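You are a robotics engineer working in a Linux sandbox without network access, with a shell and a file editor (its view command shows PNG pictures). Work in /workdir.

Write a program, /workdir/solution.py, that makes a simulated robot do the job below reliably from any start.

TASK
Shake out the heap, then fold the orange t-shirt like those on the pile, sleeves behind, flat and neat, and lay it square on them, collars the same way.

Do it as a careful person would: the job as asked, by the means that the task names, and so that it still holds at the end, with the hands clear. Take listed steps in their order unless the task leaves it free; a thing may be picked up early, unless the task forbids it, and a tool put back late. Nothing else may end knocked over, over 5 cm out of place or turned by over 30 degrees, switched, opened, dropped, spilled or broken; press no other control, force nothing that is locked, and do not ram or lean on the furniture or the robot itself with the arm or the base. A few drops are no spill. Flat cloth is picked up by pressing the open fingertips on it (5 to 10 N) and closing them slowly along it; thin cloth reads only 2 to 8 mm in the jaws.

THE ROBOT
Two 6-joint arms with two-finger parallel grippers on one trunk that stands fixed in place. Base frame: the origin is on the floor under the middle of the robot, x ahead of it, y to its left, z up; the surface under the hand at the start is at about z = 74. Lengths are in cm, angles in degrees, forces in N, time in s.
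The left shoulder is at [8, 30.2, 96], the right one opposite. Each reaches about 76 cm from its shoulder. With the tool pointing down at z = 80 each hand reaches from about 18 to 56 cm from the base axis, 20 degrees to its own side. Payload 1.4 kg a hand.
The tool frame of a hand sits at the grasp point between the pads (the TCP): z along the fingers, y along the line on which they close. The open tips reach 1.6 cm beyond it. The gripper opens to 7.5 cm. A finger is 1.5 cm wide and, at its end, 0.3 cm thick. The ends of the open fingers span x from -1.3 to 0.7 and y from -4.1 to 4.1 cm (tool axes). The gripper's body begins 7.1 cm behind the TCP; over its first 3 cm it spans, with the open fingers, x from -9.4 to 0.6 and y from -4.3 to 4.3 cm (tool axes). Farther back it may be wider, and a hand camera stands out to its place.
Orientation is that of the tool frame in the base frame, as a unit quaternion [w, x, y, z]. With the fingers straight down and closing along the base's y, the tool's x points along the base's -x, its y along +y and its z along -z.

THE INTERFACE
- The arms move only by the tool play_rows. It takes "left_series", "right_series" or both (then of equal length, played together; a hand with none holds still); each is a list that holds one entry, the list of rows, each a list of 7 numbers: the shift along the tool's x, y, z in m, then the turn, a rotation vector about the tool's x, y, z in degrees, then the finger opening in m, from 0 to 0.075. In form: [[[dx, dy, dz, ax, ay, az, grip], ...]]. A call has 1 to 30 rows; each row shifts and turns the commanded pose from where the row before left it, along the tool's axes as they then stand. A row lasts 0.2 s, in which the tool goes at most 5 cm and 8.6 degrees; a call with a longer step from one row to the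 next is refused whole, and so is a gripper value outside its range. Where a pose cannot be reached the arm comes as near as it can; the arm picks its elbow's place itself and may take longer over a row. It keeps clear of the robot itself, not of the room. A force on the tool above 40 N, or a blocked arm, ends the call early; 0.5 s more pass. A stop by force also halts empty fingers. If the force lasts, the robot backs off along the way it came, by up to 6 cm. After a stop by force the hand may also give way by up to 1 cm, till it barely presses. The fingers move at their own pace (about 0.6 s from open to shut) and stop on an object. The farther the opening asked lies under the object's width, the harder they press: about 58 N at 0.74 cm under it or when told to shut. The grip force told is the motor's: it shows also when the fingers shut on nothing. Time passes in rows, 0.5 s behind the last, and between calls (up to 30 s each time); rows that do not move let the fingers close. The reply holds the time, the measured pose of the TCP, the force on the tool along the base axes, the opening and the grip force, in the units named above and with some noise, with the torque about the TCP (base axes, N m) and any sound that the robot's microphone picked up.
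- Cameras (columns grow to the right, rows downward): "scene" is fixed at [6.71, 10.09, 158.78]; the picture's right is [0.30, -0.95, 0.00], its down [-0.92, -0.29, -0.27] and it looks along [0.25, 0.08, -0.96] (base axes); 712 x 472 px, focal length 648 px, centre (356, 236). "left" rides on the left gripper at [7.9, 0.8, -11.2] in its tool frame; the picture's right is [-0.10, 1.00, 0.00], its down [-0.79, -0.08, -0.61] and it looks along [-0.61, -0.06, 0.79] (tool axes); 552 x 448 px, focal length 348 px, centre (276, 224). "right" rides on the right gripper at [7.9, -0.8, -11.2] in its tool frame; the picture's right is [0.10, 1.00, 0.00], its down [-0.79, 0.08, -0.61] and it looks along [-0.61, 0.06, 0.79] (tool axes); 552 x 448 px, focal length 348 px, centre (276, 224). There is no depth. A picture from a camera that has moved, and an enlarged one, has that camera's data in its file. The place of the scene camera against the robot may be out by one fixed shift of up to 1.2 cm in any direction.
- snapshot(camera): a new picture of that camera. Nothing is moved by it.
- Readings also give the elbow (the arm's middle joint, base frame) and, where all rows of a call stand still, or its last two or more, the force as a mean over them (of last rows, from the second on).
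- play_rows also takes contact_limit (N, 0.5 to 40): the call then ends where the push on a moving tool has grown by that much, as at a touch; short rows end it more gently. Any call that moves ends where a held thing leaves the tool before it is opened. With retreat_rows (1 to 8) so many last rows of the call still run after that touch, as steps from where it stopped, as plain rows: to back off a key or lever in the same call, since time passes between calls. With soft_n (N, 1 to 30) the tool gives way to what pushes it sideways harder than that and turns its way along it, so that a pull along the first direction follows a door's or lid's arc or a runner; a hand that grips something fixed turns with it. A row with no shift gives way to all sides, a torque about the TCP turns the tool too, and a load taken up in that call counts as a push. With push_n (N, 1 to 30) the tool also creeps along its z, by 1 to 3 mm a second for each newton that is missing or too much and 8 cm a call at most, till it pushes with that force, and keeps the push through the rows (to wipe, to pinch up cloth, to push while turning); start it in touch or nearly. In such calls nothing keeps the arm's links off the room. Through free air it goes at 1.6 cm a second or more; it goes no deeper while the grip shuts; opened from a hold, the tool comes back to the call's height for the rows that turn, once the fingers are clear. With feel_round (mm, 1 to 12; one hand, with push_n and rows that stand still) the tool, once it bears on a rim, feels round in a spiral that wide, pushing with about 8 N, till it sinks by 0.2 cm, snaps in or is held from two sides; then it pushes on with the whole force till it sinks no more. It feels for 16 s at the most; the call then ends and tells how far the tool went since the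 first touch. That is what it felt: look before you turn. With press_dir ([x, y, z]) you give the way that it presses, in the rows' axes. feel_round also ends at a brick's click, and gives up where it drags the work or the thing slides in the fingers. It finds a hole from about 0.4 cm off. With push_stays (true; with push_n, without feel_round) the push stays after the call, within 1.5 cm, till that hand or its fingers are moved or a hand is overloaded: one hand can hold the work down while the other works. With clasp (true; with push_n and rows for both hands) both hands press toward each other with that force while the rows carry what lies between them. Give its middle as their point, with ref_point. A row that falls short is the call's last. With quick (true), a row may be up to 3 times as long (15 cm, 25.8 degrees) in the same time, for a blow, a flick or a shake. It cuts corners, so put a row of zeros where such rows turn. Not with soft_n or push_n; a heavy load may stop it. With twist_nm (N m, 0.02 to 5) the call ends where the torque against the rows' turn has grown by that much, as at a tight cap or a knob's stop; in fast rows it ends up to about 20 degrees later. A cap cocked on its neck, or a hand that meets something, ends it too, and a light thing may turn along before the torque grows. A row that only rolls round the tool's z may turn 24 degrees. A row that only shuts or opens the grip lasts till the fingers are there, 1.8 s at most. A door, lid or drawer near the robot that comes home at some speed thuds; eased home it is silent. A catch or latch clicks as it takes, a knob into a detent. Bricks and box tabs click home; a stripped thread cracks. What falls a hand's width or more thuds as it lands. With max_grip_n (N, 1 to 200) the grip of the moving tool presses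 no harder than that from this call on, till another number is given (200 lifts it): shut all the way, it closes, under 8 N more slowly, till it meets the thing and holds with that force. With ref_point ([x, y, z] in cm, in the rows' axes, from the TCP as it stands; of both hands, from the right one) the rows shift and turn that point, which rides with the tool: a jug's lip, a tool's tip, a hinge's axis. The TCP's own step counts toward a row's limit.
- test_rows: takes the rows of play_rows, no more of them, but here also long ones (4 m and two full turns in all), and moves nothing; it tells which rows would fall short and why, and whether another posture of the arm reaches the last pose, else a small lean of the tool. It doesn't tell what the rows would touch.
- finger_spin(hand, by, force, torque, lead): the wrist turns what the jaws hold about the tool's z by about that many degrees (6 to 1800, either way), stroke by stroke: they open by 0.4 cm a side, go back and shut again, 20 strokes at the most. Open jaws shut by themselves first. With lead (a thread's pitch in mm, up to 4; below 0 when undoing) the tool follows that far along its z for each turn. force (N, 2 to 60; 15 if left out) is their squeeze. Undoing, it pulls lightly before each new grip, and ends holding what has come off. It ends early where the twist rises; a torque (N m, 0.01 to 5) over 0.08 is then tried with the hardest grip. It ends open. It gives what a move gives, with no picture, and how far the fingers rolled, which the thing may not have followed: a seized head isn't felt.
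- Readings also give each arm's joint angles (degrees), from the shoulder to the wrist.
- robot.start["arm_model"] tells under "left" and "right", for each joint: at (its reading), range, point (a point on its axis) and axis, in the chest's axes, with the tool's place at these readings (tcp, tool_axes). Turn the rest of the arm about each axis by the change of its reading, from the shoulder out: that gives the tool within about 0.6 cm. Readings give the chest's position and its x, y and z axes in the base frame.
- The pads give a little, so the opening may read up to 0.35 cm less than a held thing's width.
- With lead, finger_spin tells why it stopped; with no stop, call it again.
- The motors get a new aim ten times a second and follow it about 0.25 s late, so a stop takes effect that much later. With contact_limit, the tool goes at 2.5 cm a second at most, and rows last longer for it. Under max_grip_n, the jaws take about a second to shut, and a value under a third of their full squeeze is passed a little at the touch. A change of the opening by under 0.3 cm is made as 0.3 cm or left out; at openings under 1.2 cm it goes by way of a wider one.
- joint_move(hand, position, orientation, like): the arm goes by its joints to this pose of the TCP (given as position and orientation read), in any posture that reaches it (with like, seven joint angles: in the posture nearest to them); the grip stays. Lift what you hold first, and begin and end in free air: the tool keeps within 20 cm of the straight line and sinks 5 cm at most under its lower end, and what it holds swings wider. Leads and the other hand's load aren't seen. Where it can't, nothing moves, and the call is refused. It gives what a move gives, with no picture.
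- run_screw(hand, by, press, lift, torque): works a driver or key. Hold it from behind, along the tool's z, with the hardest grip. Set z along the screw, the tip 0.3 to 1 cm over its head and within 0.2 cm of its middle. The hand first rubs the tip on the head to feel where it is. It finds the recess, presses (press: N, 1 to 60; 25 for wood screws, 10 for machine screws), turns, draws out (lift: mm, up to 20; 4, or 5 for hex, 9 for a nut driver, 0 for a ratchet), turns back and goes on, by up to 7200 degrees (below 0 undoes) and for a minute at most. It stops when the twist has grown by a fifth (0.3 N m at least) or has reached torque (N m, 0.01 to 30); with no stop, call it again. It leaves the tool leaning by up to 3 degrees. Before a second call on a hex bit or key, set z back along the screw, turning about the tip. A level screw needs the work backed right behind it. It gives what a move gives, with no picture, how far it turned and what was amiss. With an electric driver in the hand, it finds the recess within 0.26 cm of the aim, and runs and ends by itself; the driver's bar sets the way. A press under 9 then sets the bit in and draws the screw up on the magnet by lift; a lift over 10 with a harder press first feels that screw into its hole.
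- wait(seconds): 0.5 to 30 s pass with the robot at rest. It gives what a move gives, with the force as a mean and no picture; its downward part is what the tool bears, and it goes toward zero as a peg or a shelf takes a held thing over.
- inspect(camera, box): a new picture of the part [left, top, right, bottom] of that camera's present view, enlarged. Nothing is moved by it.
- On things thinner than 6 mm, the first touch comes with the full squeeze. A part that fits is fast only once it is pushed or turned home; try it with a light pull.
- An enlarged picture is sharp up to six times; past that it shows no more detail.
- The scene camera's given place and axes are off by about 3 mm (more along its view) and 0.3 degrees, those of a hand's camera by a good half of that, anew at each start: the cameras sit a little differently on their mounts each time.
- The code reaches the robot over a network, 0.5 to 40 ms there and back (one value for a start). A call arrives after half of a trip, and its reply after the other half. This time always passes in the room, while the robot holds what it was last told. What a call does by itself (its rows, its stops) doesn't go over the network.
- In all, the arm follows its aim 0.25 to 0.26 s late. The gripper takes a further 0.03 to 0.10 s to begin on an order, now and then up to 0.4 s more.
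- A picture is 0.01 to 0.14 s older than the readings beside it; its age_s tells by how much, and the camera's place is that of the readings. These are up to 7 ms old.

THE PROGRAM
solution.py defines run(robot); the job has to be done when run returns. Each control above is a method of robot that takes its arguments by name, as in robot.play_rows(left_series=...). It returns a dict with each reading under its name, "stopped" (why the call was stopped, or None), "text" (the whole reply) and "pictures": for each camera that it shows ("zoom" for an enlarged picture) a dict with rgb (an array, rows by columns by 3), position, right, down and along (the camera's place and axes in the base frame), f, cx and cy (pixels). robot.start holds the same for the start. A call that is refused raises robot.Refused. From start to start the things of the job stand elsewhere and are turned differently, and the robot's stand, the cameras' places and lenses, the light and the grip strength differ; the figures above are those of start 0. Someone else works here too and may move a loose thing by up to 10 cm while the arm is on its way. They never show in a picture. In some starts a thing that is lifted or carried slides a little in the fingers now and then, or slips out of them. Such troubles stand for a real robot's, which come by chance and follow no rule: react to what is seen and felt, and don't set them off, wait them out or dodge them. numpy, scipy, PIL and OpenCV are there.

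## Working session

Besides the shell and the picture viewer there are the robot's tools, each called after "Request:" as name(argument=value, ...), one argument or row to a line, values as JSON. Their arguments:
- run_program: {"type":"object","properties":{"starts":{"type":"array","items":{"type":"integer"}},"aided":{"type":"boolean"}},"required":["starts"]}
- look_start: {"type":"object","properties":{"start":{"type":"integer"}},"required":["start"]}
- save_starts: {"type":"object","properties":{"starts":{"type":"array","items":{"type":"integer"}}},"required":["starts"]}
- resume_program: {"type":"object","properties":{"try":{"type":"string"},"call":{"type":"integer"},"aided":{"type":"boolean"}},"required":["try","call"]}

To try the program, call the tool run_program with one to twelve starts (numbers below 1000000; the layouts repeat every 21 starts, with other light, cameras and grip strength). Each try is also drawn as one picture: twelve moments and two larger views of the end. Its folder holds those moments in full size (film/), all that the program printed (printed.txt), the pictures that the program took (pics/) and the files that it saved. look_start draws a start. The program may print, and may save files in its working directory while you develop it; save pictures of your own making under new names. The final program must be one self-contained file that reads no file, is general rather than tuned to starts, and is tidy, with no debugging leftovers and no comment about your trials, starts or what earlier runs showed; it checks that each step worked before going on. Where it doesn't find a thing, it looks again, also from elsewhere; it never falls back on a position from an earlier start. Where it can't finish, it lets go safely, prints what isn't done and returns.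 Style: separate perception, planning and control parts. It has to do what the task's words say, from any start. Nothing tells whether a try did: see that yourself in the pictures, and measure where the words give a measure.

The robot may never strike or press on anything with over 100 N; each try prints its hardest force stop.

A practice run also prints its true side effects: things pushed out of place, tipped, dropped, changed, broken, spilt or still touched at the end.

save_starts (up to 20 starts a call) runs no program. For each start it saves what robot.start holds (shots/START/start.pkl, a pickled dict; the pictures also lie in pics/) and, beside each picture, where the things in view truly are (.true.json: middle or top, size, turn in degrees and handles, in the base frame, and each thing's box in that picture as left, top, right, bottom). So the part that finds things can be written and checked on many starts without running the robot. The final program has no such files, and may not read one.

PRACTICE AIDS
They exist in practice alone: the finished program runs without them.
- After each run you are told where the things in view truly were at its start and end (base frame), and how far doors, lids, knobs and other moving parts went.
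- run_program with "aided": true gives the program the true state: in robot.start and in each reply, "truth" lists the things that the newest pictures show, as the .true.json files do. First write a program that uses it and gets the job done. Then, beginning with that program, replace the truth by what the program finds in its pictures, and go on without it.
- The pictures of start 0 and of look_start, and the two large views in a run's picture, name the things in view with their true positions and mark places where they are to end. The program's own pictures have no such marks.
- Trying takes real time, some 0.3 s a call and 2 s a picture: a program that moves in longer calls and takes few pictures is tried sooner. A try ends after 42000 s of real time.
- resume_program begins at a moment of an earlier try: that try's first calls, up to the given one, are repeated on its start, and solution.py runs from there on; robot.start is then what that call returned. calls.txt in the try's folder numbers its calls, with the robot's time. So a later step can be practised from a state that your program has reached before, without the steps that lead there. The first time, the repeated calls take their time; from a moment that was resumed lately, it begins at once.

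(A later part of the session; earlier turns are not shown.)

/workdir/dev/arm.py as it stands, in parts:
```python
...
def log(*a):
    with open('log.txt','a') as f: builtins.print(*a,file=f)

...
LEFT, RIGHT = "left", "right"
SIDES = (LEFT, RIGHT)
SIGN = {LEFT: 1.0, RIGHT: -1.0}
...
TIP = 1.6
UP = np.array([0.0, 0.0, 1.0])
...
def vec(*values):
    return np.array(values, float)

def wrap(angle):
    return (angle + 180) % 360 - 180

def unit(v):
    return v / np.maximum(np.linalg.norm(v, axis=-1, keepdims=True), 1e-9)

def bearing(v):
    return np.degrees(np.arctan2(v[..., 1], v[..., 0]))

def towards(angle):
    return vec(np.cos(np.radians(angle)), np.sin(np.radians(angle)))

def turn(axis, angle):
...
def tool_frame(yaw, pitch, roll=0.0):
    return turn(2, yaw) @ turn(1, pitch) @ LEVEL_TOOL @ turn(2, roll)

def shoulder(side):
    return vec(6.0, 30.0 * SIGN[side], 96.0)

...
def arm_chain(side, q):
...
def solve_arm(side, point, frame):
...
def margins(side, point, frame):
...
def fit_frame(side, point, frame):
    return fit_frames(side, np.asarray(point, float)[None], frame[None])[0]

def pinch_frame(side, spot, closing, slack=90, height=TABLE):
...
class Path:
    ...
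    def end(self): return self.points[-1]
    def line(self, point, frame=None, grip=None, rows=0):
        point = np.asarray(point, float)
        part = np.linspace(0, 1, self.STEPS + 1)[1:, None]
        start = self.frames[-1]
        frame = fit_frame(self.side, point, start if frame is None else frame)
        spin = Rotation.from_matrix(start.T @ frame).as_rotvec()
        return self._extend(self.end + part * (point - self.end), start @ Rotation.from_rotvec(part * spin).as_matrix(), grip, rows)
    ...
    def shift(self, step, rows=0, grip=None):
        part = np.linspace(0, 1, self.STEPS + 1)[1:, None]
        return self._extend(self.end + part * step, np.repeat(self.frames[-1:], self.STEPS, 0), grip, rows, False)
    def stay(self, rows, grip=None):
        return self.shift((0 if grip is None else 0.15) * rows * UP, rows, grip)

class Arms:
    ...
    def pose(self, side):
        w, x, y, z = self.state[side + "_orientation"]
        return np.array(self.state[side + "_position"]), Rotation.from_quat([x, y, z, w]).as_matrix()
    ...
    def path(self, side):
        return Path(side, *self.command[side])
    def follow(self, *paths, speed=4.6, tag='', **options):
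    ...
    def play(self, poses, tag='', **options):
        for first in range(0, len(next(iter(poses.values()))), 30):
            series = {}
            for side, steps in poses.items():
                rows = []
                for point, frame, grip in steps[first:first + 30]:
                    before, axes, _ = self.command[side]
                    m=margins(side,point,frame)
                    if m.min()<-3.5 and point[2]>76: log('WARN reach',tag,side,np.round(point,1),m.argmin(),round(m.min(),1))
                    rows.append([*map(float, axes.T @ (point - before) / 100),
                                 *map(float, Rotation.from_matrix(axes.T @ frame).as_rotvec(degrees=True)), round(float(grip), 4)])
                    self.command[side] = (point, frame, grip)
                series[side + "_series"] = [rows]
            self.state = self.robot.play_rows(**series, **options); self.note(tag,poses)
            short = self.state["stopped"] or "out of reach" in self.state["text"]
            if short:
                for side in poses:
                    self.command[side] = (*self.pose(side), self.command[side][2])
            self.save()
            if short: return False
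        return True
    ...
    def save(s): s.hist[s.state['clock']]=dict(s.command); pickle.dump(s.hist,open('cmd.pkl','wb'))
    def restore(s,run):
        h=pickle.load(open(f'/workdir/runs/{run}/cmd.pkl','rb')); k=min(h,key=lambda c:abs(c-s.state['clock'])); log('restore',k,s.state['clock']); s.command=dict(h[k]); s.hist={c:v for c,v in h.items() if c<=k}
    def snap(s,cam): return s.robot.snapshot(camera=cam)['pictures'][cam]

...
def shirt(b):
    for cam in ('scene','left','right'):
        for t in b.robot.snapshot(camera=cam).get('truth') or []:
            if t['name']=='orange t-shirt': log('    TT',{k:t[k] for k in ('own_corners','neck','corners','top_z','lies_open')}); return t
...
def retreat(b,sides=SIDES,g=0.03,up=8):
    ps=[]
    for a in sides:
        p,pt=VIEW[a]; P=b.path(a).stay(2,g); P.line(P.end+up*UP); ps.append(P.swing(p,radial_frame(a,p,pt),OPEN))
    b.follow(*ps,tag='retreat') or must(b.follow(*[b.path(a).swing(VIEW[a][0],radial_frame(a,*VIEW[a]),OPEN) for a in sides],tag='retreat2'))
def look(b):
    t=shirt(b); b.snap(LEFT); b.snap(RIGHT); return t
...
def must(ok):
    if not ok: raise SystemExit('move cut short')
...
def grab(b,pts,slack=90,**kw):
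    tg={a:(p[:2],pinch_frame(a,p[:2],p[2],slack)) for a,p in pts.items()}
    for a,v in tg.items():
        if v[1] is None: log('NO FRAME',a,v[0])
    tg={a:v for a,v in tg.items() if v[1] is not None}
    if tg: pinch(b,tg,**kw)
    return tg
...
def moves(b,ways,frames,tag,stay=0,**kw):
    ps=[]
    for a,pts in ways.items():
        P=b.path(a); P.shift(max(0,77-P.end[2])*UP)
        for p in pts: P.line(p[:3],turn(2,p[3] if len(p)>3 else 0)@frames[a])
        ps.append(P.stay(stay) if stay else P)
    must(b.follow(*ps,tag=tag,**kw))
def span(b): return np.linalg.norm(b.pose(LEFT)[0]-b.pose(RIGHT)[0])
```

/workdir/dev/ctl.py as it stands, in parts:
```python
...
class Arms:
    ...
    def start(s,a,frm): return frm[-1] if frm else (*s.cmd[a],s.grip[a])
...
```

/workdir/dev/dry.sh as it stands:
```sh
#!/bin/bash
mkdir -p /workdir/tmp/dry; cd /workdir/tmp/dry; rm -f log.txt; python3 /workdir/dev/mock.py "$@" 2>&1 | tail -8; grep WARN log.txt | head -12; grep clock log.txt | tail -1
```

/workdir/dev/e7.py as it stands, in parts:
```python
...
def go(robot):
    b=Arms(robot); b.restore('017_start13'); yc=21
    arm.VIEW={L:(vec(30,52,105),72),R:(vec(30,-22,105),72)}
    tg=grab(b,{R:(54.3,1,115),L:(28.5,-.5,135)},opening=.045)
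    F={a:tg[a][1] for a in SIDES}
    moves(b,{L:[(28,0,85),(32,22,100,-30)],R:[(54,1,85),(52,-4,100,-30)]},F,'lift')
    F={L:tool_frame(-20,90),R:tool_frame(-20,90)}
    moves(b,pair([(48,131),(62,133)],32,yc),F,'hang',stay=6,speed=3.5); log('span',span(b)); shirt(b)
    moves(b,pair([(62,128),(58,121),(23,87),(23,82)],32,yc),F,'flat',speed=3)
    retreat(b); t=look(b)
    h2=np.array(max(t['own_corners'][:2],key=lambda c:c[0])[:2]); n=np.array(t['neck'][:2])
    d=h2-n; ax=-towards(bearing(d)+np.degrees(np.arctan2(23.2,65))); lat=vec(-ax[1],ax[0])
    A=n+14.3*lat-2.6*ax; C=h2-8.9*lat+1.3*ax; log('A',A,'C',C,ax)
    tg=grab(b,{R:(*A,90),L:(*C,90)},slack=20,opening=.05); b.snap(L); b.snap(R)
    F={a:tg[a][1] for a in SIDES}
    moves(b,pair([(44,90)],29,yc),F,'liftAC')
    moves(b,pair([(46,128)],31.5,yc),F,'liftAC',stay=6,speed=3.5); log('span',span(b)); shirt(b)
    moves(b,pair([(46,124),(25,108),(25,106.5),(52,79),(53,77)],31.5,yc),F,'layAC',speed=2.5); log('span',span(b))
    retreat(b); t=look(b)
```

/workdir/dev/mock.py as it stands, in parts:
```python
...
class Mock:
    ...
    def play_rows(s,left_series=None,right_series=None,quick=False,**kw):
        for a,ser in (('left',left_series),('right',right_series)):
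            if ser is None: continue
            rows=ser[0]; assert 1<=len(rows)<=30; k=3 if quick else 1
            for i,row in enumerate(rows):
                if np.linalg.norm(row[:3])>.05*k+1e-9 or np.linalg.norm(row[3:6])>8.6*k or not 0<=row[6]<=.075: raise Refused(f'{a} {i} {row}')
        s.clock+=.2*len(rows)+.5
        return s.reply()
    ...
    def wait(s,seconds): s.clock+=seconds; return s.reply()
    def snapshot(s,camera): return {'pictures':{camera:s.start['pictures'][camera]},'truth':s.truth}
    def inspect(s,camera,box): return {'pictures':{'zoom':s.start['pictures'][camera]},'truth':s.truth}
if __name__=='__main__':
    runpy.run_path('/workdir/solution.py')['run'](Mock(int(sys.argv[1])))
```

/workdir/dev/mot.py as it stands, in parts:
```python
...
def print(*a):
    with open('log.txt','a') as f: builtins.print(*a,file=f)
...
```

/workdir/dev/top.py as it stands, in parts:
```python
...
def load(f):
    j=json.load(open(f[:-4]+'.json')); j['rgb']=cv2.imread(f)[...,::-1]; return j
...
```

```bash
cd /workdir && cat >> dev/arm.py <<'E'
HAND_BALLS=np.array([[9,0,-12.5,1],[0,5,-.8,1],[0,-5,-.8,1],[-.5,5,-7.6,1],[-.5,-5,-7.6,1],[-9.7,3.9,-6.1,1.1],[-9.7,-3.9,-6.1,1.1],[-4.4,0,-11,2],[-4.4,0,-16,3.4],[3,0,-11,.5]])
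def arm_balls(side,point,frame):
    q,_=solve_arm(side,point,frame); ch,_=arm_chain(side,q)
    link=turn(2,-SIGN[side]*q[...,0])@turn(1,q[...,1]+q[...,2]+q[...,3]-90)
    t=np.linspace(0,1,5)[:,None]
    C=[point[...,None,:]+HAND_BALLS[:,:3]@np.swapaxes(frame,-1,-2),(ch[...,2,:]+link@vec(7.9,0,6.7))[...,None,:],
       ch[...,1:2,:]+t*(ch[...,2:3,:]-ch[...,1:2,:]),ch[...,0:1,:]+t[:4]*(ch[...,1:2,:]-ch[...,0:1,:])]
    return np.concatenate(C,-2),np.concatenate([HAND_BALLS[:,3],[3.5,6.2,5,4,3.5,5.1,5,5,5,5]])
def clearance(left,right):
    A,r=arm_balls(LEFT,*left); B,_=arm_balls(RIGHT,*right)
    return (np.linalg.norm(A[...,:,None,:]-B[...,None,:,:],axis=-1)-r[:,None]-r).min((-1,-2))
E
python3 - <<'E'
s=open('/workdir/dev/arm.py').read()
s=s.replace("""            self.state = self.robot.play_rows(""","""            cl=min(clearance(*[(poses[a][k] if a in poses else self.command[a])[:2] for a in SIDES]) for k in range(first,first+len(rows)))
            if cl<2: log('WARN clearance',tag,round(cl,1))
            self.state = self.robot.play_rows(""")
open('/workdir/dev/arm.py','w').write(s)
s=open('/workdir/dev/e7.py').read()
s=s.replace("""    tg=grab(b,{R:(54.3,1,115),L:(28.5,-.5,135)},opening=.045)
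""","""    tg=grab(b,{L:(28.5,-.5,135)},opening=.045)
    moves(b,{L:[(28,2,84),(29,14,88)]},{L:tg[L][1]},'aside')
    tg.update(grab(b,{R:(54.3,1,115)},opening=.045))
""").replace("(28,0,85),(32,22,100,-30)","(29,15,90),(32,25,100,-30)")
open('/workdir/solution.py','w').write(s)
E
TRUTH="dict(own_corners=[[25,53,74],[55,53,74],[45,50,74],[45,-10,74]],neck=[32,-12,74])" dev/dry.sh 13 2>&1 | tail -30 | cut -c1-200
```

```text
[retreat] real 0 clock 50.6 | l [ 30.  52. 105.] e[0. 0. 0.] 0d F[-0.2, 0.7, 0.5] gap 7.5 | r [ 30. -22. 105.] e[0. 0. 0.] 0d F[-0.1, 0.0, 0.4] gap 7.5
```

Request:
resume_program(
  try="017_start13",
  call=25,
  aided=true,
)

```text
start 13: the program crashed; ended at 76 s after 17 calls; force stops 0; side effects: none; picture: runs/020_start13/film.png
truly, at the start (base frame, cm): orange t-shirt middle [31.6, 22.6, 78.6], its own corners (two of the hem, then the upper outer ends) [[21.8, 26.9, 74.2], [25.0, 25.0, 74.1], [22.0, 18.7, 77.0], [22.1, 20.0, 74.4]], the middle of its top edge [37.4, 20.5, 81.9], 12% lying open; folded orange t-shirt middle [43.3, -32.0, 77.9], turned -79.0 degrees; folded orange t-shirt middle [42.6, -31.5, 76.0], turned -82.0 degrees; shirt board middle [43.1, -31.8, 74.5], turned -81.0 degrees
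truly, at the end (base frame, cm): orange t-shirt middle [37.4, 36.8, 75.8], its own corners (two of the hem, then the upper outer ends) [[56.6, 53.8, 74.2], [17.6, 49.0, 73.6], [24.5, 39.0, 76.5], [46.2, 2.8, 75.1]], the middle of its top edge [39.4, 29.9, 75.9], 43% lying open; folded orange t-shirt middle [43.3, -32.0, 77.9], turned -79.0 degrees; folded orange t-shirt middle [42.6, -31.5, 76.0], turned -82.0 degrees; shirt board middle [43.1, -31.8, 74.5], turned -81.0 degrees
truly, parts that move: left curtain slides from 0 (shut) to 806 (open) mm: 644.6 at the start, 644.6 to 644.6 on the way, 644.6 at the end
Traceback (most recent call last):
  File "solution.py", line 6, in run
    try: go(robot)
         ~~^^^^^^^
  File "solution.py", line 25, in go
    F={a:tg[a][1] for a in SIDES}
         ~~^^^
KeyError: 'right'
```

```bash
cd /workdir && cat runs/020_start13/log.txt | cut -c1-260
```

```text
restore 41.1 41.1
[hover] real 5 clock 46.5 | l [28.9 -0.1 78.9] e[0.4 0.4 0.8] 3d F[0.3, 0.1, 0.3] gap 4.46
    T [[23.1, 39.7, 77.6], [27.4, -2.2, 74.2], [43.1, 0.2, 74.1], [48.7, 43.7, 74.1]] neck [56.7, 19.5, 75.2] open 0.47
[pinch] real 19 clock 48.4 | l [29.2 -0.9 75.7] e[ 1.  -0.1  2.2] 2d F[-1.0, 1.7, 10.1] gap 0.25
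    T [[21.8, 39.5, 77.0], [28.3, -2.7, 74.1], [43.1, 0.2, 74.1], [48.7, 43.7, 74.1]] neck [56.7, 19.5, 75.2] open 0.47
[aside] real 16 clock 50.1 | l [29.8 13.2 88.4] e[ 0.8 -0.8  0.5] 3d F[2.4, -1.6, 1.2] gap 0.25
    T [[21.8, 39.5, 77.0], [29.0, 11.4, 86.8], [43.1, 0.2, 74.1], [48.7, 43.7, 74.1]] neck [56.7, 19.5, 75.2] open 0.47
[hover] real 22 clock 52.9 | r [53.4  0.7 79.7] e[-0.3  0.   1.7] 1d F[0.1, -0.7, 0.6] gap 4.48
    T [[21.8, 39.5, 77.0], [28.9, 11.4, 86.7], [43.1, 0.2, 74.1], [48.7, 43.7, 74.1]] neck [56.7, 19.5, 75.2] open 0.47
[pinch] real 21 clock 55.3 | r [54.9  1.7 76.6] e[1.  1.  3.3] 4d F[-6.0, -3.5, 4.9] gap 0.17
    T [[21.8, 39.5, 77.0], [28.9, 11.4, 86.7], [43.9, 0.2, 74.3], [48.7, 43.7, 74.1]] neck [58.3, 19.6, 74.8] open 0.48
[lift] real 18 clock 57.6 | l [32.2 24.5 99.6] e[ 0.2 -0.5 -0.4] 3d F[-0.8, -0.7, -2.1] gap 0.25 | r [51.9 -3.2 99.1] e[-0.1  0.8 -0.9] 2d F[0.9, 1.2, -1.8] gap 0.17
    T [[26.5, 35.6, 76.8], [31.5, 23.3, 97.6], [54.5, -4.8, 83.3], [53.1, 33.7, 74.1]] neck [58.6, 5.9, 79.6] open 0.37
[hang] real 58 clock 63.4 | l [ 62.5  52.  132.5] e[ 0.5 -1.  -0.5] 3d F[-2.4, -4.7, -3.0] gap 0.25 | r [ 60.4 -10.3 133.1] e[-1.6  0.7  0.1] 3d F[-1.3, 2.8, -0.8] gap 0.17
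    T [[61.2, 53.6, 92.5], [63.6, 52.3, 133.2], [59.8, 2.1, 121.1], [62.0, 8.3, 78.0]] neck [63.2, -8.2, 111.1] open 0.12
span 62.31964377305121
    TT {'own_corners': [[61.2, 53.6, 92.5], [63.6, 52.3, 133.2], [59.8, 2.1, 121.1], [62.0, 8.3, 78.0]], 'neck': [63.2, -8.2, 111.1], 'corners': [[61.0, -9.3, 131.4], [65.8, -10.3, 118.6], [66.0, 56.4, 128.8], [59.0, 53.0, 92.2]], 'top_z': 135.4, 'lies_open': 
[flat] real 58 clock 68.8 | l [19.8 47.8 82.2] e[-3.2 -5.1  0.2] 14d F[-0.3, -15.2, -1.4] gap 0.23 | r [25.7 -2.3 86.2] e[2.7 8.7 4.2] 22d F[1.7, 13.4, 3.5] gap 0.19
    T [[56.5, 53.8, 74.2], [20.3, 47.6, 79.6], [24.9, 11.0, 77.3], [65.8, 6.4, 74.9]] neck [29.5, -2.6, 74.2] open 0.57
[retreat] real 16 clock 71.7 | l [ 29.6  52.6 104.3] e[-0.4  0.6 -0.7] 1d F[0.4, 1.7, -2.6] gap 7.47 | r [ 29.6 -21.1 104.8] e[-0.5  0.9 -0.2] 3d F[-0.6, 0.7, -2.8] gap 7.49
    T [[56.6, 53.8, 74.2], [17.6, 49.0, 73.6], [24.5, 39.0, 76.5], [46.2, 2.8, 75.1]] neck [39.4, 29.9, 75.9] open 0.43
    TT {'own_corners': [[56.6, 53.8, 74.2], [17.6, 49.0, 73.6], [24.5, 39.0, 76.5], [46.2, 2.8, 75.1]], 'neck': [39.4, 29.9, 75.9], 'corners': [[48.6, 2.0, 74.7], [57.7, 54.0, 74.8], [21.9, 57.0, 73.8], [36.0, 7.6, 75.3]], 'top_z': 83.2, 'lies_open': 0.43}
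A [53.86019588 28.43277978] C [47.68852668 55.01886965] [-0.27729116 -0.96078593]
NO FRAME right (np.float64(53.860195878104214), np.float64(28.432779782426042))
[hover] real 2 clock 73.9 | l [46.3 55.2 78.9] e[-1.3  0.2  0.8] 3d F[-0.3, 0.1, 0.9] gap 4.96
    T [[56.6, 53.8, 74.2], [17.6, 49.0, 73.6], [24.5, 39.0, 76.5], [46.2, 2.8, 75.1]] neck [39.4, 29.9, 75.9] open 0.43
[pinch] real 5 clock 75.8 | l [47.6 54.8 75.7] e[-0.9 -0.1  2.2] 2d F[-7.7, -4.1, 6.3] gap 0.0
    T [[56.6, 53.8, 74.2], [17.6, 49.0, 73.6], [24.5, 39.0, 76.5], [46.2, 2.8, 75.1]] neck [39.4, 29.9, 75.9] open 0.43
```

View /workdir/runs/020_start13/film.png

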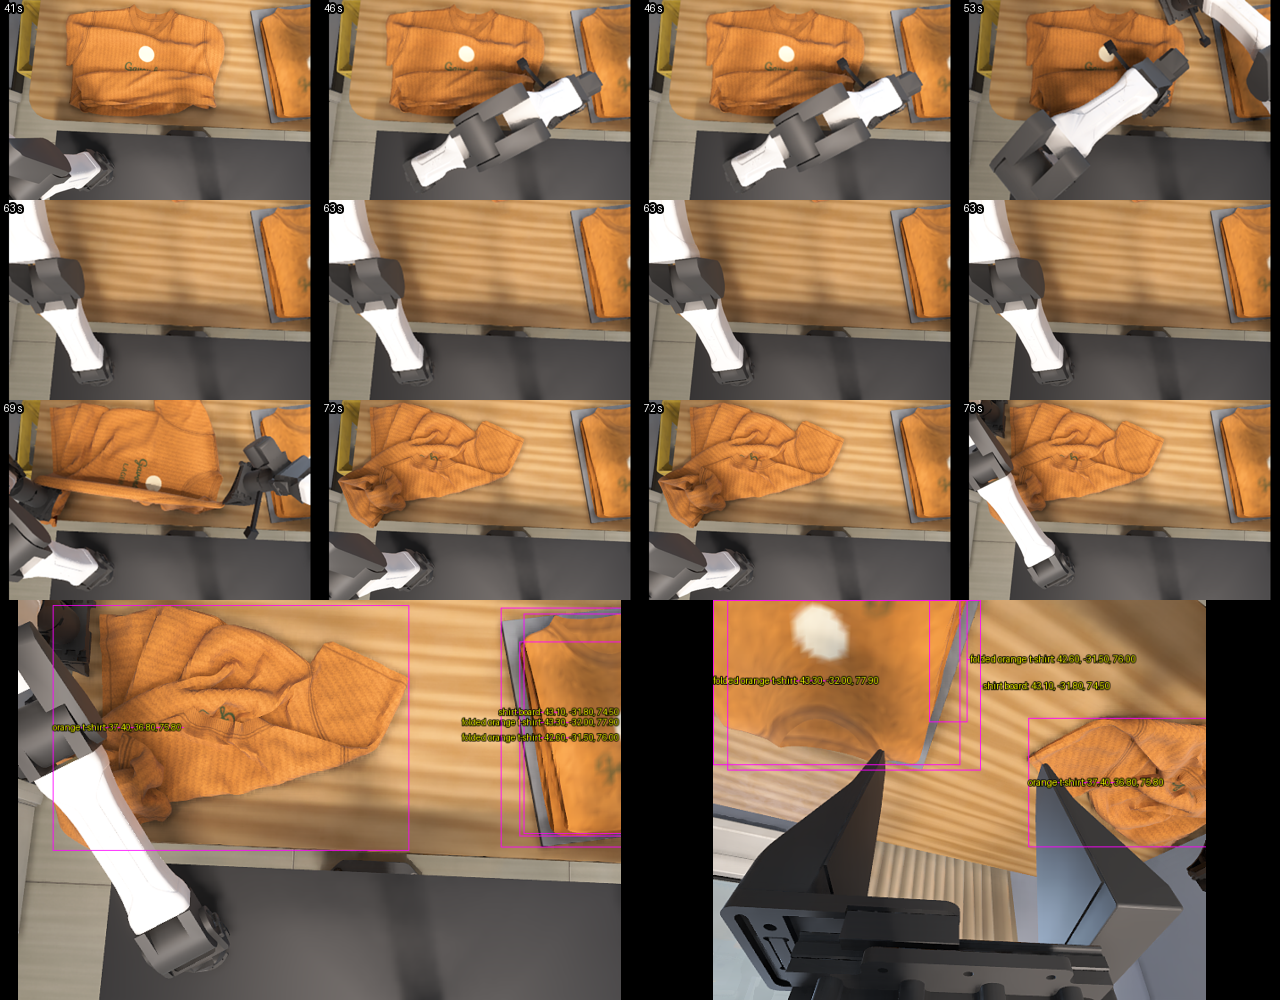

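```bash
cd /workdir && ls runs/020_start13/film/; python3 -c "
from PIL import Image
import glob
a=Image.open(glob.glob('runs/020_start13/film/*69s.png')[0]).convert('RGB'); a.resize((a.width*2,a.height*2),Image.LANCZOS).save('tmp/m.png')"
```

```text
00_41s.png
01_46s.png
02_46s.png
03_53s.png
04_63s.png
05_63s.png
06_63s.png
07_63s.png
08_69s.png
09_72s.png
10_72s.png
11_76s.png
```

View /workdir/tmp/m.png

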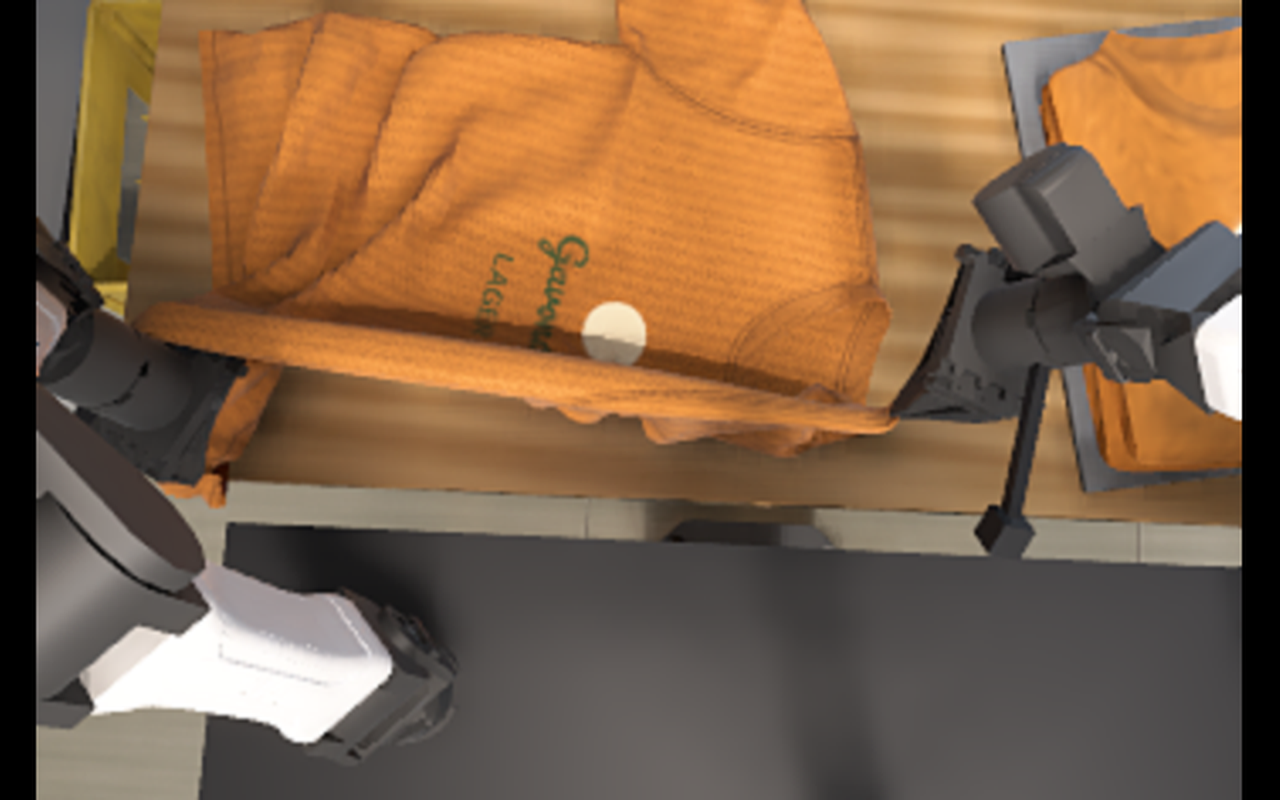

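```bash
cd /workdir && python3 - <<'E'
import sys; sys.path.insert(0,'dev')
from arm import *
h=pickle.load(open('runs/020_start13/cmd.pkl','rb'))
for c in sorted(h)[-9:]:
    for a in SIDES:
        p,R,g=h[c][a]; print(c,a,p.round(1),'z',R[:,2].round(2),'-x',(-R[:,0]).round(2),solve_arm(a,p,R)[0].round())
for a,y in ((LEFT,53),(RIGHT,-11)):
  for x,z in [(48,131),(62,133),(62,128),(58,121),(23,87)]:
    p=vec(x,y,z); R=fit_frame(a,p,tool_frame(-20,90)); print(a,p,'z',R[:,2].round(2),'-x',(-R[:,0]).round(2),solve_arm(a,p,R)[0].round())
E
```

```text
50.1 left [29. 14. 88.] z [-0. -0. -1.] -x [-0.71 -0.71  0.  ] [ 44.   6. 122.  52.  90. -91.]
50.1 right [ 30. -22. 105.] z [ 0.29  0.1  -0.95] -x [0.9  0.3  0.31] [18. -9. 96. 75. 90. -0.]
52.9 left [29. 14. 88.] z [-0. -0. -1.] -x [-0.71 -0.71  0.  ] [ 44.   6. 122.  52.  90. -91.]
52.9 right [53.7  0.7 78. ] z [ 0.38  0.18 -0.91] -x [0.82 0.38 0.42] [33. 65. 51. 39. 93.  7.]
55.3 left [29. 14. 88.] z [-0. -0. -1.] -x [-0.71 -0.71  0.  ] [ 44.   6. 122.  52.  90. -91.]
55.3 right [53.9  0.7 73.4] z [ 0.38  0.18 -0.91] -x [0.82 0.38 0.42] [33. 70. 52. 33. 93.  7.]
57.6 left [ 32.  25. 100.] z [ 0.04  0.24 -0.97] -x [-0.79 -0.59 -0.18] [  28.   -4.  107.   82.  103. -114.]
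57.6 right [ 52.  -4. 100.] z [ 0.52 -0.07 -0.85] -x [ 0.8  -0.32  0.51] [ 32.  49.  33.  73. 110.  48.]
63.4 left [ 62.  53. 133.] z [0.73 0.68 0.07] -x [ 0.65 -0.66 -0.37] [ -11.   39.   33.   14.  122. -114.]
63.4 right [ 62. -11. 133.] z [0.74 0.67 0.03] -x [ 0.63 -0.67 -0.39] [  6.  38.  33.  18.  54. 114.]
68.8 left [23. 53. 82.] z [ 0. -0. -1.] -x [ 0.94 -0.34  0.  ] [-45.  18. 123.  39.  90. -65.]
68.8 right [ 23. -11.  82.] z [-0.  0. -1.] -x [ 0.94 -0.34  0.  ] [ 40.  13. 130.  38.  90.  60.]
71.7 left [ 30.  52. 105.] z [ 0.23  0.21 -0.95] -x [0.7  0.64 0.31] [-43.   7.  81.  74.  90.   0.]
71.7 right [ 30. -22. 105.] z [ 0.29  0.1  -0.95] -x [0.9  0.3  0.31] [18. -9. 96. 75. 90. -0.]
73.9 left [47.5 55.  78.1] z [ 0.09  0.   -1.  ] -x [1.   0.   0.09] [-29.  64.  51.  60.  88. -29.]
73.9 right [ 30. -22. 105.] z [ 0.29  0.1  -0.95] -x [0.9  0.3  0.31] [18. -9. 96. 75. 90. -0.]
75.8 left [48.5 54.9 73.5] z [ 0.09  0.   -1.  ] -x [1.   0.   0.09] [-29.  71.  49.  56.  88. -29.]
75.8 right [ 30. -22. 105.] z [ 0.29  0.1  -0.95] -x [0.9  0.3  0.31] [18. -9. 96. 75. 90. -0.]
left [ 48.  53. 131.] z [ 0.22  0.95 -0.21] -x [ 0.55 -0.3  -0.78] [  -8.   31.   32.   58.  156. -114.]
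left [ 62.  53. 133.] z [0.73 0.68 0.06] -x [ 0.65 -0.66 -0.37] [ -11.   40.   32.   14.  122. -114.]
left [ 62.  53. 128.] z [ 0.64  0.77 -0.08] -x [ 0.65 -0.59 -0.47] [  -9.   42.   32.   22.  131. -114.]
left [ 58.  53. 121.] z [ 0.31  0.91 -0.26] -x [ 0.51 -0.39 -0.77] [  -7.   45.   32.   45.  150. -114.]
left [23. 53. 87.] z [ 0. -0. -1.] -x [ 0.94 -0.34  0.  ] [-45.  12. 117.  51.  90. -65.]
right [ 48. -11. 131.] z [ 0.47  0.79 -0.39] -x [ 0.37 -0.57 -0.73] [  5.  24.  32.  69.  41. 114.]
right [ 62. -11. 133.] z [0.74 0.67 0.03] -x [ 0.63 -0.67 -0.39] [  6.  38.  33.  18.  54. 114.]
right [ 62. -11. 128.] z [ 0.63  0.77 -0.11] -x [ 0.63 -0.59 -0.5 ] [  4.  41.  32.  26.  44. 114.]
right [ 58. -11. 121.] z [ 0.38  0.86 -0.35] -x [ 0.35 -0.48 -0.8 ] [  3.  42.  32.  56.  33. 114.]
right [ 23. -11.  87.] z [ 0. -0. -1.] -x [ 0.94 -0.34  0.  ] [ 40.   6. 124.  50.  90.  60.]
```

```bash
cd /workdir
cat >> dev/arm.py <<'E'
def leaning(side,point,yaw,ahead=None):
    point=np.asarray(point,float); heading=bearing(point[:2]-shoulder(side)[:2])
    yaw=heading+np.clip(wrap(yaw-heading),-100,100)
    if ahead is not None: heading-=SIGN[side]*max(0,SIGN[side]*wrap(heading-ahead)-10)
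    tilt=np.arange(-25,125,2.5)
    frames=turn(2,heading)@turn(1,-tilt)@tool_frame(yaw-heading,90)
    short=np.maximum(2-margins(side,np.repeat(point[None],len(tilt),0),frames).min(-1),0)
    return frames[(np.abs(tilt)+30*short).argmin()]
def yaw_of(R): return bearing(R[:2,1])-90
def hold(b,ways,tag,stay=0,ahead=0,**kw):
    ps=[]
    for a,pts in ways.items():
        P=b.path(a); P.shift(max(0,77-P.end[2])*UP)
        for p in pts: P.line(p[:3],leaning(a,p[:3],p[3],ahead))
        ps.append(P.stay(stay) if stay else P)
    must(b.follow(*ps,tag=tag,**kw))
def ridge(pts,half,ang,yaws,origin):
    "pts (u,z): u along the ridge normal (heading ang) from origin"
    n=towards(ang); l=vec(-n[1],n[0])
    return {a:[(*(vec(*origin)+u*n+SIGN[a]*half*l),z,yaws[a]+ang) for u,z in pts] for a in SIDES}
E
cat > solution.py <<'E'
import sys; sys.path.insert(0,'/workdir/dev')
from arm import *
import arm
L,R=LEFT,RIGHT
def run(robot):
    try: go(robot)
    except SystemExit as e: log('ABORT',e)
def go(robot):
    b=Arms(robot); b.restore('017_start13')
    arm.VIEW={L:(vec(30,52,105),72),R:(vec(30,-22,105),72)}
    tg=grab(b,{R:(55.3,7.6,115),L:(28.2,5.5,115)},opening=.04)
    hold(b,{L:[(28,6,85,25),(31,24,100,-25)],R:[(55,7,85,25),(51,-2,100,-25)]},'lift',ahead=None)
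    Y={L:-65,R:-65}; ang=8; O=(28,22)
    hold(b,ridge([(12,122),(12,128)],31.5,ang,Y,O),'hang',stay=6,speed=3.5,ahead=ang); log('span',span(b)); shirt(b)
    hold(b,ridge([(12,124),(28,109.5),(28,107.5),(0,79),(-.5,77)],31.5,ang,Y,O),'layAC',speed=2.5,ahead=ang); log('span',span(b))
    b.follow(*[b.path(a).shift((b.pose(a)[0]-b.command[a][0])*[1,1,0],2) for a in SIDES],tag='relax')
    p={a:b.pose(a)[0][:2] for a in SIDES}
    retreat(b); t=look(b)
    ax=unit(p[R]-p[L]); lat=vec(-ax[1],ax[0]); n=np.array(t['neck'][:2])
    k=p[L]+((n-p[L])@ax+2-37)*ax; log('K',k,ax)
E
TRUTH="dict(own_corners=[[25,53,74],[55,53,74],[45,50,74],[45,-10,74]],neck=[48,-10,74])" dev/dry.sh 13 2>&1 | tail -30 | cut -c1-200; grep "^K" tmp/dry/log.txt
```

```text
WARN clearance hover -1.4
WARN clearance pinch 1.8
[retreat] real 0 clock 23.7 | l [ 30.  52. 105.] e[0. 0. 0.] 0d F[-0.2, 0.7, 0.5] gap 7.5 | r [ 30. -22. 105.] e[0. 0. 0.] 0d F[-0.1, 0.0, 0.4] gap 7.5
K [27.43138817 22.45323516] [ 0.1391731  -0.99026807]
```

```bash
cd /workdir && cat > tmp/chroma.py <<'E'
import pickle,json,numpy as np,cv2,sys
sys.path.insert(0,'tmp')
from rect import topview
rows=[];ims=[]
for i in range(0,40):
    d=pickle.load(open(f'shots/{i}/start.pkl','rb')); p=d['pictures']['scene']
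    im=cv2.GaussianBlur(p['rgb'].astype('f4'),(0,0),1.2)+2
    a=np.log(im[...,0]/im[...,1]); b=np.log(im[...,1]/im[...,2])
    if i in (0,1,4,7,9,11,15,17,20,23,27,33):
        o=[cv2.applyColorMap(np.clip((v-lo)/(hi-lo)*255,0,255).astype('u1'),cv2.COLORMAP_TURBO)[...,::-1] for v,lo,hi in ((a,0,1),(b,0,1.5))]
        ims.append(cv2.resize(np.hstack([p['rgb']]+o),None,fx=.45,fy=.45,interpolation=cv2.INTER_AREA))
cv2.imwrite('tmp/m.png',np.vstack([np.hstack(ims[k:k+2]) for k in range(0,12,2)])[...,::-1])
E
python3 tmp/chroma.py
```

```text
(no output)
```

View /workdir/tmp/m.png

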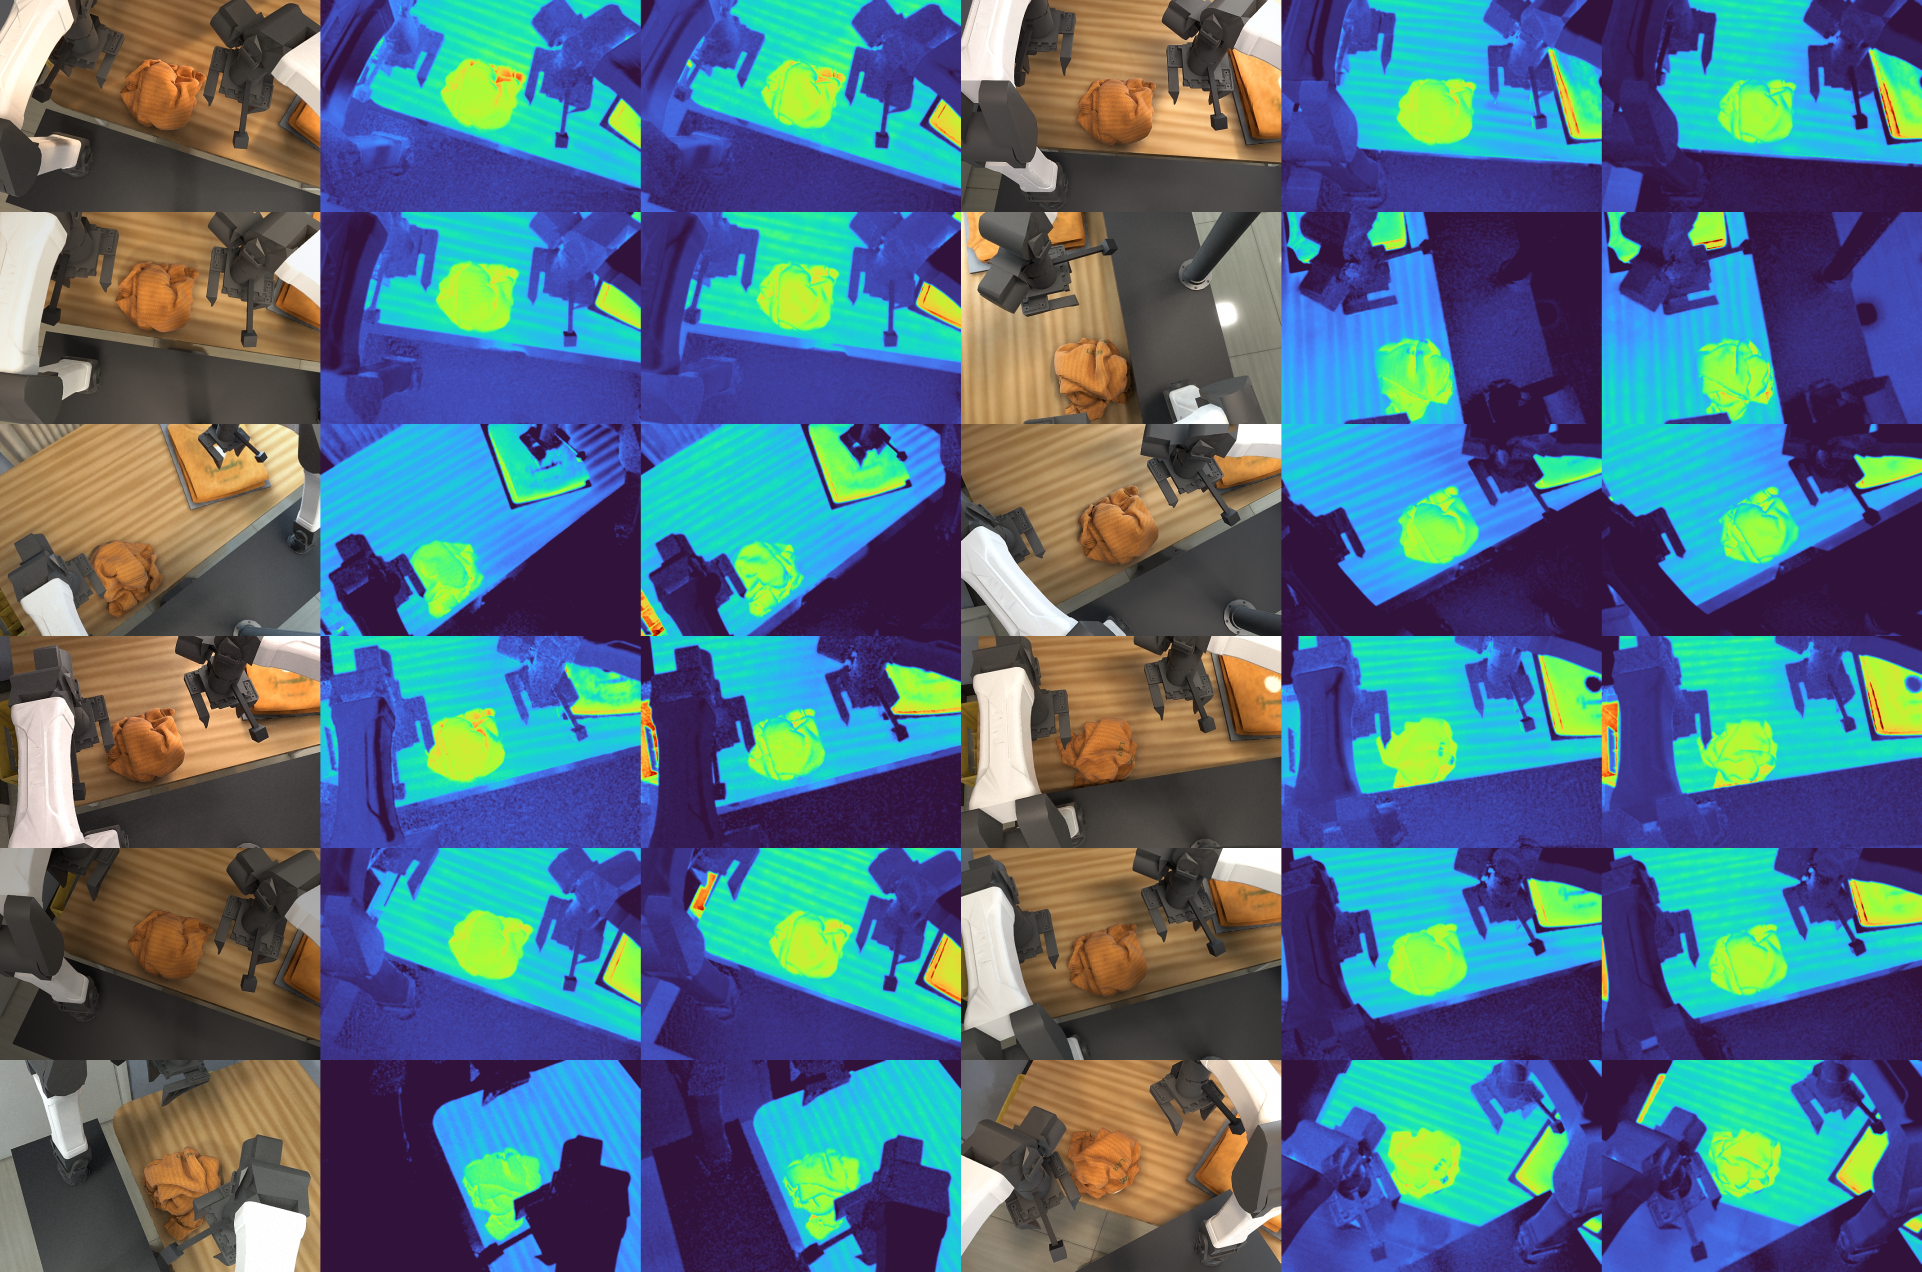

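```bash
cd /workdir
cat >> dev/arm.py <<'E'
import cv2
def quick_mask(pic,z=75,s=4):
    xs=np.arange(10,85,1/s); ys=np.arange(-70,65,1/s); X,Y=np.meshgrid(xs,ys,indexing='ij')
    P=np.stack([X,Y,np.full_like(X,z)],-1)-np.array(pic['position']); d=P@np.array(pic['along'])
    u=pic['cx']+pic['f']*(P@np.array(pic['right']))/d-.5; v=pic['cy']+pic['f']*(P@np.array(pic['down']))/d-.5
    im=cv2.GaussianBlur(pic['rgb'].astype('f4'),(0,0),1)+2
    r=cv2.remap(np.log(im[...,0]/im[...,1]),u.astype('f4'),v.astype('f4'),cv2.INTER_LINEAR)
    m=(r>.41).astype('u1'); return m,X,Y
def blob(pic,near,z=75):
    m,X,Y=quick_mask(pic,z); m=cv2.morphologyEx(m,cv2.MORPH_OPEN,np.ones((3,3),'u1')); n,lab=cv2.connectedComponents(m)
    d=np.where(m>0,np.hypot(X-near[0],Y-near[1]),1e9); k=lab.ravel()[d.argmin()]
    return np.stack([X[lab==k],Y[lab==k]],1)
E
python3 - <<'E'
s=open('/workdir/solution.py').read()
s=s.replace("tg=grab(b,{R:(55.3,7.6,115),L:(28.2,5.5,115)},opening=.04)","grab(b,{R:(55.3,7.6,115)},opening=.04); grab(b,{L:(27.8,6,115)},opening=.04)")
s+='''    pts=blob(b.snap('scene'),k+14*lat); w=((pts-k)@lat)[np.abs((pts-k)@ax)<1.5]; log('edges',w.min(),w.max())
    ca=bearing(ax)
    near=k+(w.min()+1.8)*lat; far=k+(w.max()-1.8)*lat
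    tg=grab(b,{R:(*near,ca+180+20),L:(*far,ca+180)},slack=30,opening=.05); b.snap(L); b.snap(R)
    y0={a:yaw_of(tg[a][1]) for a in SIDES}; log('yaws',y0)
    half=np.linalg.norm(far-near)/2; mid=(near+far)/2
    for_=lambda z,d,c:{a:[(*(c+SIGN[a]*half*towards(ca+90+d)),z,y0[a]+d)] for a in SIDES}
    W={a:[] for a in SIDES}
    for z,d,c in ((82,0,mid),(100,0,mid+3*ax),(113,10,mid+vec(2,-6)),(115,45,vec(42,8)),(115,-ca,vec(45,8))):
        for a in SIDES: W[a]+=for_(z,d,c)[a]
    hold(b,W,'liftK',stay=4,speed=3,ahead=None); log('span',span(b)); shirt(b); b.snap(L); b.snap(R)
    Y={a:y0[a]-ca for a in SIDES}
    hold(b,ridge([(60,115)],half,0,Y,(0,8)),'outK',stay=3,speed=2,ahead=None); shirt(b)
    hold(b,ridge([(60,111),(57,106),(27,79),(25,77.5)],half,0,Y,(0,8)),'layK',speed=2.5,ahead=None)
    retreat(b); t=look(b)
'''
open('/workdir/solution.py','w').write(s)
s=open('/workdir/dev/mock.py').read()
s=s.replace("    def snapshot(s,camera): return","    def snapshot(s,camera):\n        if camera=='scene' and os.environ.get('PIC'):\n            from top import load\n            return {'pictures':{camera:load('/workdir/'+os.environ['PIC'])},'truth':s.truth}\n        return")
open('/workdir/dev/mock.py','w').write(s)
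E
PIC=runs/017_start13/pics/047_scene.png TRUTH="dict(own_corners=[[25,53,74],[55,53,74],[45,50,74],[45,-10,74]],neck=[48,-10,74])" dev/dry.sh 13 2>&1 | tail -30 | cut -c1-200; grep -E "^(K|edges|yaws)" tmp/dry/log.txt
```

```text
WARN clearance hover -3.5
WARN clearance pinch 0.8
WARN clearance hover -3.3
WARN clearance pinch 0.9
WARN clearance liftK -1.9
WARN clearance layK 1.8
WARN clearance retreat 1.8
[retreat] real 0 clock 52.5 | l [ 30.  52. 105.] e[0. 0. 0.] 0d F[-0.2, 0.7, 0.5] gap 7.5 | r [ 30. -22. 105.] e[0. 0. 0.] 0d F[-0.1, 0.0, 0.4] gap 7.5
K [27.43138817 22.45323516] [ 0.1391731  -0.99026807]
edges -0.3470808772762268 26.517287808190403
yaws {'left': np.float64(8.0), 'right': np.float64(48.00000000000003)}
```

```bash
cd /workdir && python3 - <<'E'
import sys; sys.path.insert(0,'dev')
from arm import *
def table(pl,pr,h=(0,5,9)):
    out=[]
    for cl in range(0,180,15):
        row=[]
        for cr in range(0,180,15):
            Fl=pinch_frame(LEFT,pl,cl,0); Fr=pinch_frame(RIGHT,pr,cr,0)
            if Fl is None or Fr is None: row.append('   .'); continue
            row.append('%4.0f'%min(clearance((vec(*pl,74+z)-Fl[:,2]*TIP,Fl),(vec(*pr,74+z)-Fr[:,2]*TIP,Fr)) for z in h))
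        print('%3d'%cl,''.join(row))
print('AC'); table((28,6),(55.3,7.6))
print('K'); table((52,26),(29,22.6))
print('K70'); table((53,24),(29,15))
print('K60'); table((52,22),(29,9))
E
```

```text
AC
  0    .   .   .   .   .   .  -2  -1   0   1   1   2
 15    .   .   .   .   .   .  -2  -1  -0   1   1   2
 30    .   .   .   .   .   .  -2  -2  -0   0   1   2
 45    .   .   .   .   .   .  -2  -1   0   1   1   2
 60    .   .   .   .   .   .  -1  -1   1   1   1   3
 75    .   .   .   .   .   .  -1  -0   1   2   2   3
 90    .   .   .   .   .   .  -1   0   1   2   3   5
105    .   .   .   .   .   .  -1   1   2   3   4   5
120    .   .   .   .   .   .  -0   1   2   4   5   6
135    .   .   .   .   .   .  -1   0   2   3   3   4
150    .   .   .   .   .   .  -2  -1   1   2   2   3
165    .   .   .   .   .   .  -2  -1   1   1   1   2
K
  0   -0  -1   0   .   .   .   .   .   .  -1  -0  -0
 15   -1  -1  -0   .   .   .   .   .   .  -1  -1  -1
 30   -2  -2  -1   .   .   .   .   .   .  -2  -2  -2
 45   -3  -2  -1   .   .   .   .   .   .  -3  -3  -3
 60   -4  -3  -1   .   .   .   .   .   .  -4  -4  -4
 75   -4  -4  -2   .   .   .   .   .   .  -4  -4  -4
 90   -4  -3  -2   .   .   .   .   .   .  -4  -4  -4
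105   -3  -3  -1   .   .   .   .   .   .  -3  -3  -3
120   -2  -2   0   .   .   .   .   .   .  -3  -3  -2
135   -1  -0   1   .   .   .   .   .   .  -2  -2  -1
150    0   1   2   .   .   .   .   .   .  -1  -0  -0
165    2   2   3   .   .   .   .   .   .   0   1   1
K70
  0   -1  -3  -3  -3  -2   0  -0  -1  -1  -1  -1  -1
 15   -1  -3  -3  -3  -2   0  -1  -1  -1  -1  -1  -1
 30   -2  -3  -3  -3  -2   0  -1  -1  -2  -2  -2  -2
 45   -3  -3  -3  -3  -3   0  -1  -2  -3  -3  -3  -3
 60   -4  -4  -4  -4  -4  -0  -2  -3  -4  -4  -4  -4
 75   -5  -5  -5  -4  -4  -1  -3  -3  -4  -4  -5  -5
 90   -4  -5  -4  -4  -4  -0  -2  -3  -4  -4  -4  -4
105   -3  -4  -3  -3  -3   1  -1  -2  -2  -3  -3  -3
120   -2  -2  -2  -2  -2   2   0  -0  -1  -1  -2  -2
135   -0  -1  -1  -1  -1   3   2   1   0   0  -0  -0
150    1   1   1   0   0   4   3   2   2   1   1   1
165    2   1   1   1   2   5   4   3   3   3   3   3
K60
  0    0   0   1   1   6   5   4   3   2   1   0   0
 15   -0  -0   0   1   6   5   4   3   2   1   0  -0
 30   -0  -0   1   1   5   4   4   3   2   1   0  -0
 45   -0  -0   0   1   5   4   3   2   2   1   0  -0
 60   -1  -1  -0   0   5   4   3   2   1   1   0  -0
 75   -1  -1  -0   0   5   4   3   2   2   1   0  -0
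 90   -0  -0   0   1   6   5   4   3   2   2   1   0
105    1   1   1   2   6   5   4   4   3   3   2   1
120    2   2   2   3   5   4   4   4   4   3   3   2
135    3   3   3   4   6   5   5   5   5   4   4   3
150    4   4   4   5   7   6   6   7   6   5   4   4
165    4   4   5   6   9   9   8   8   7   6   5   4
```

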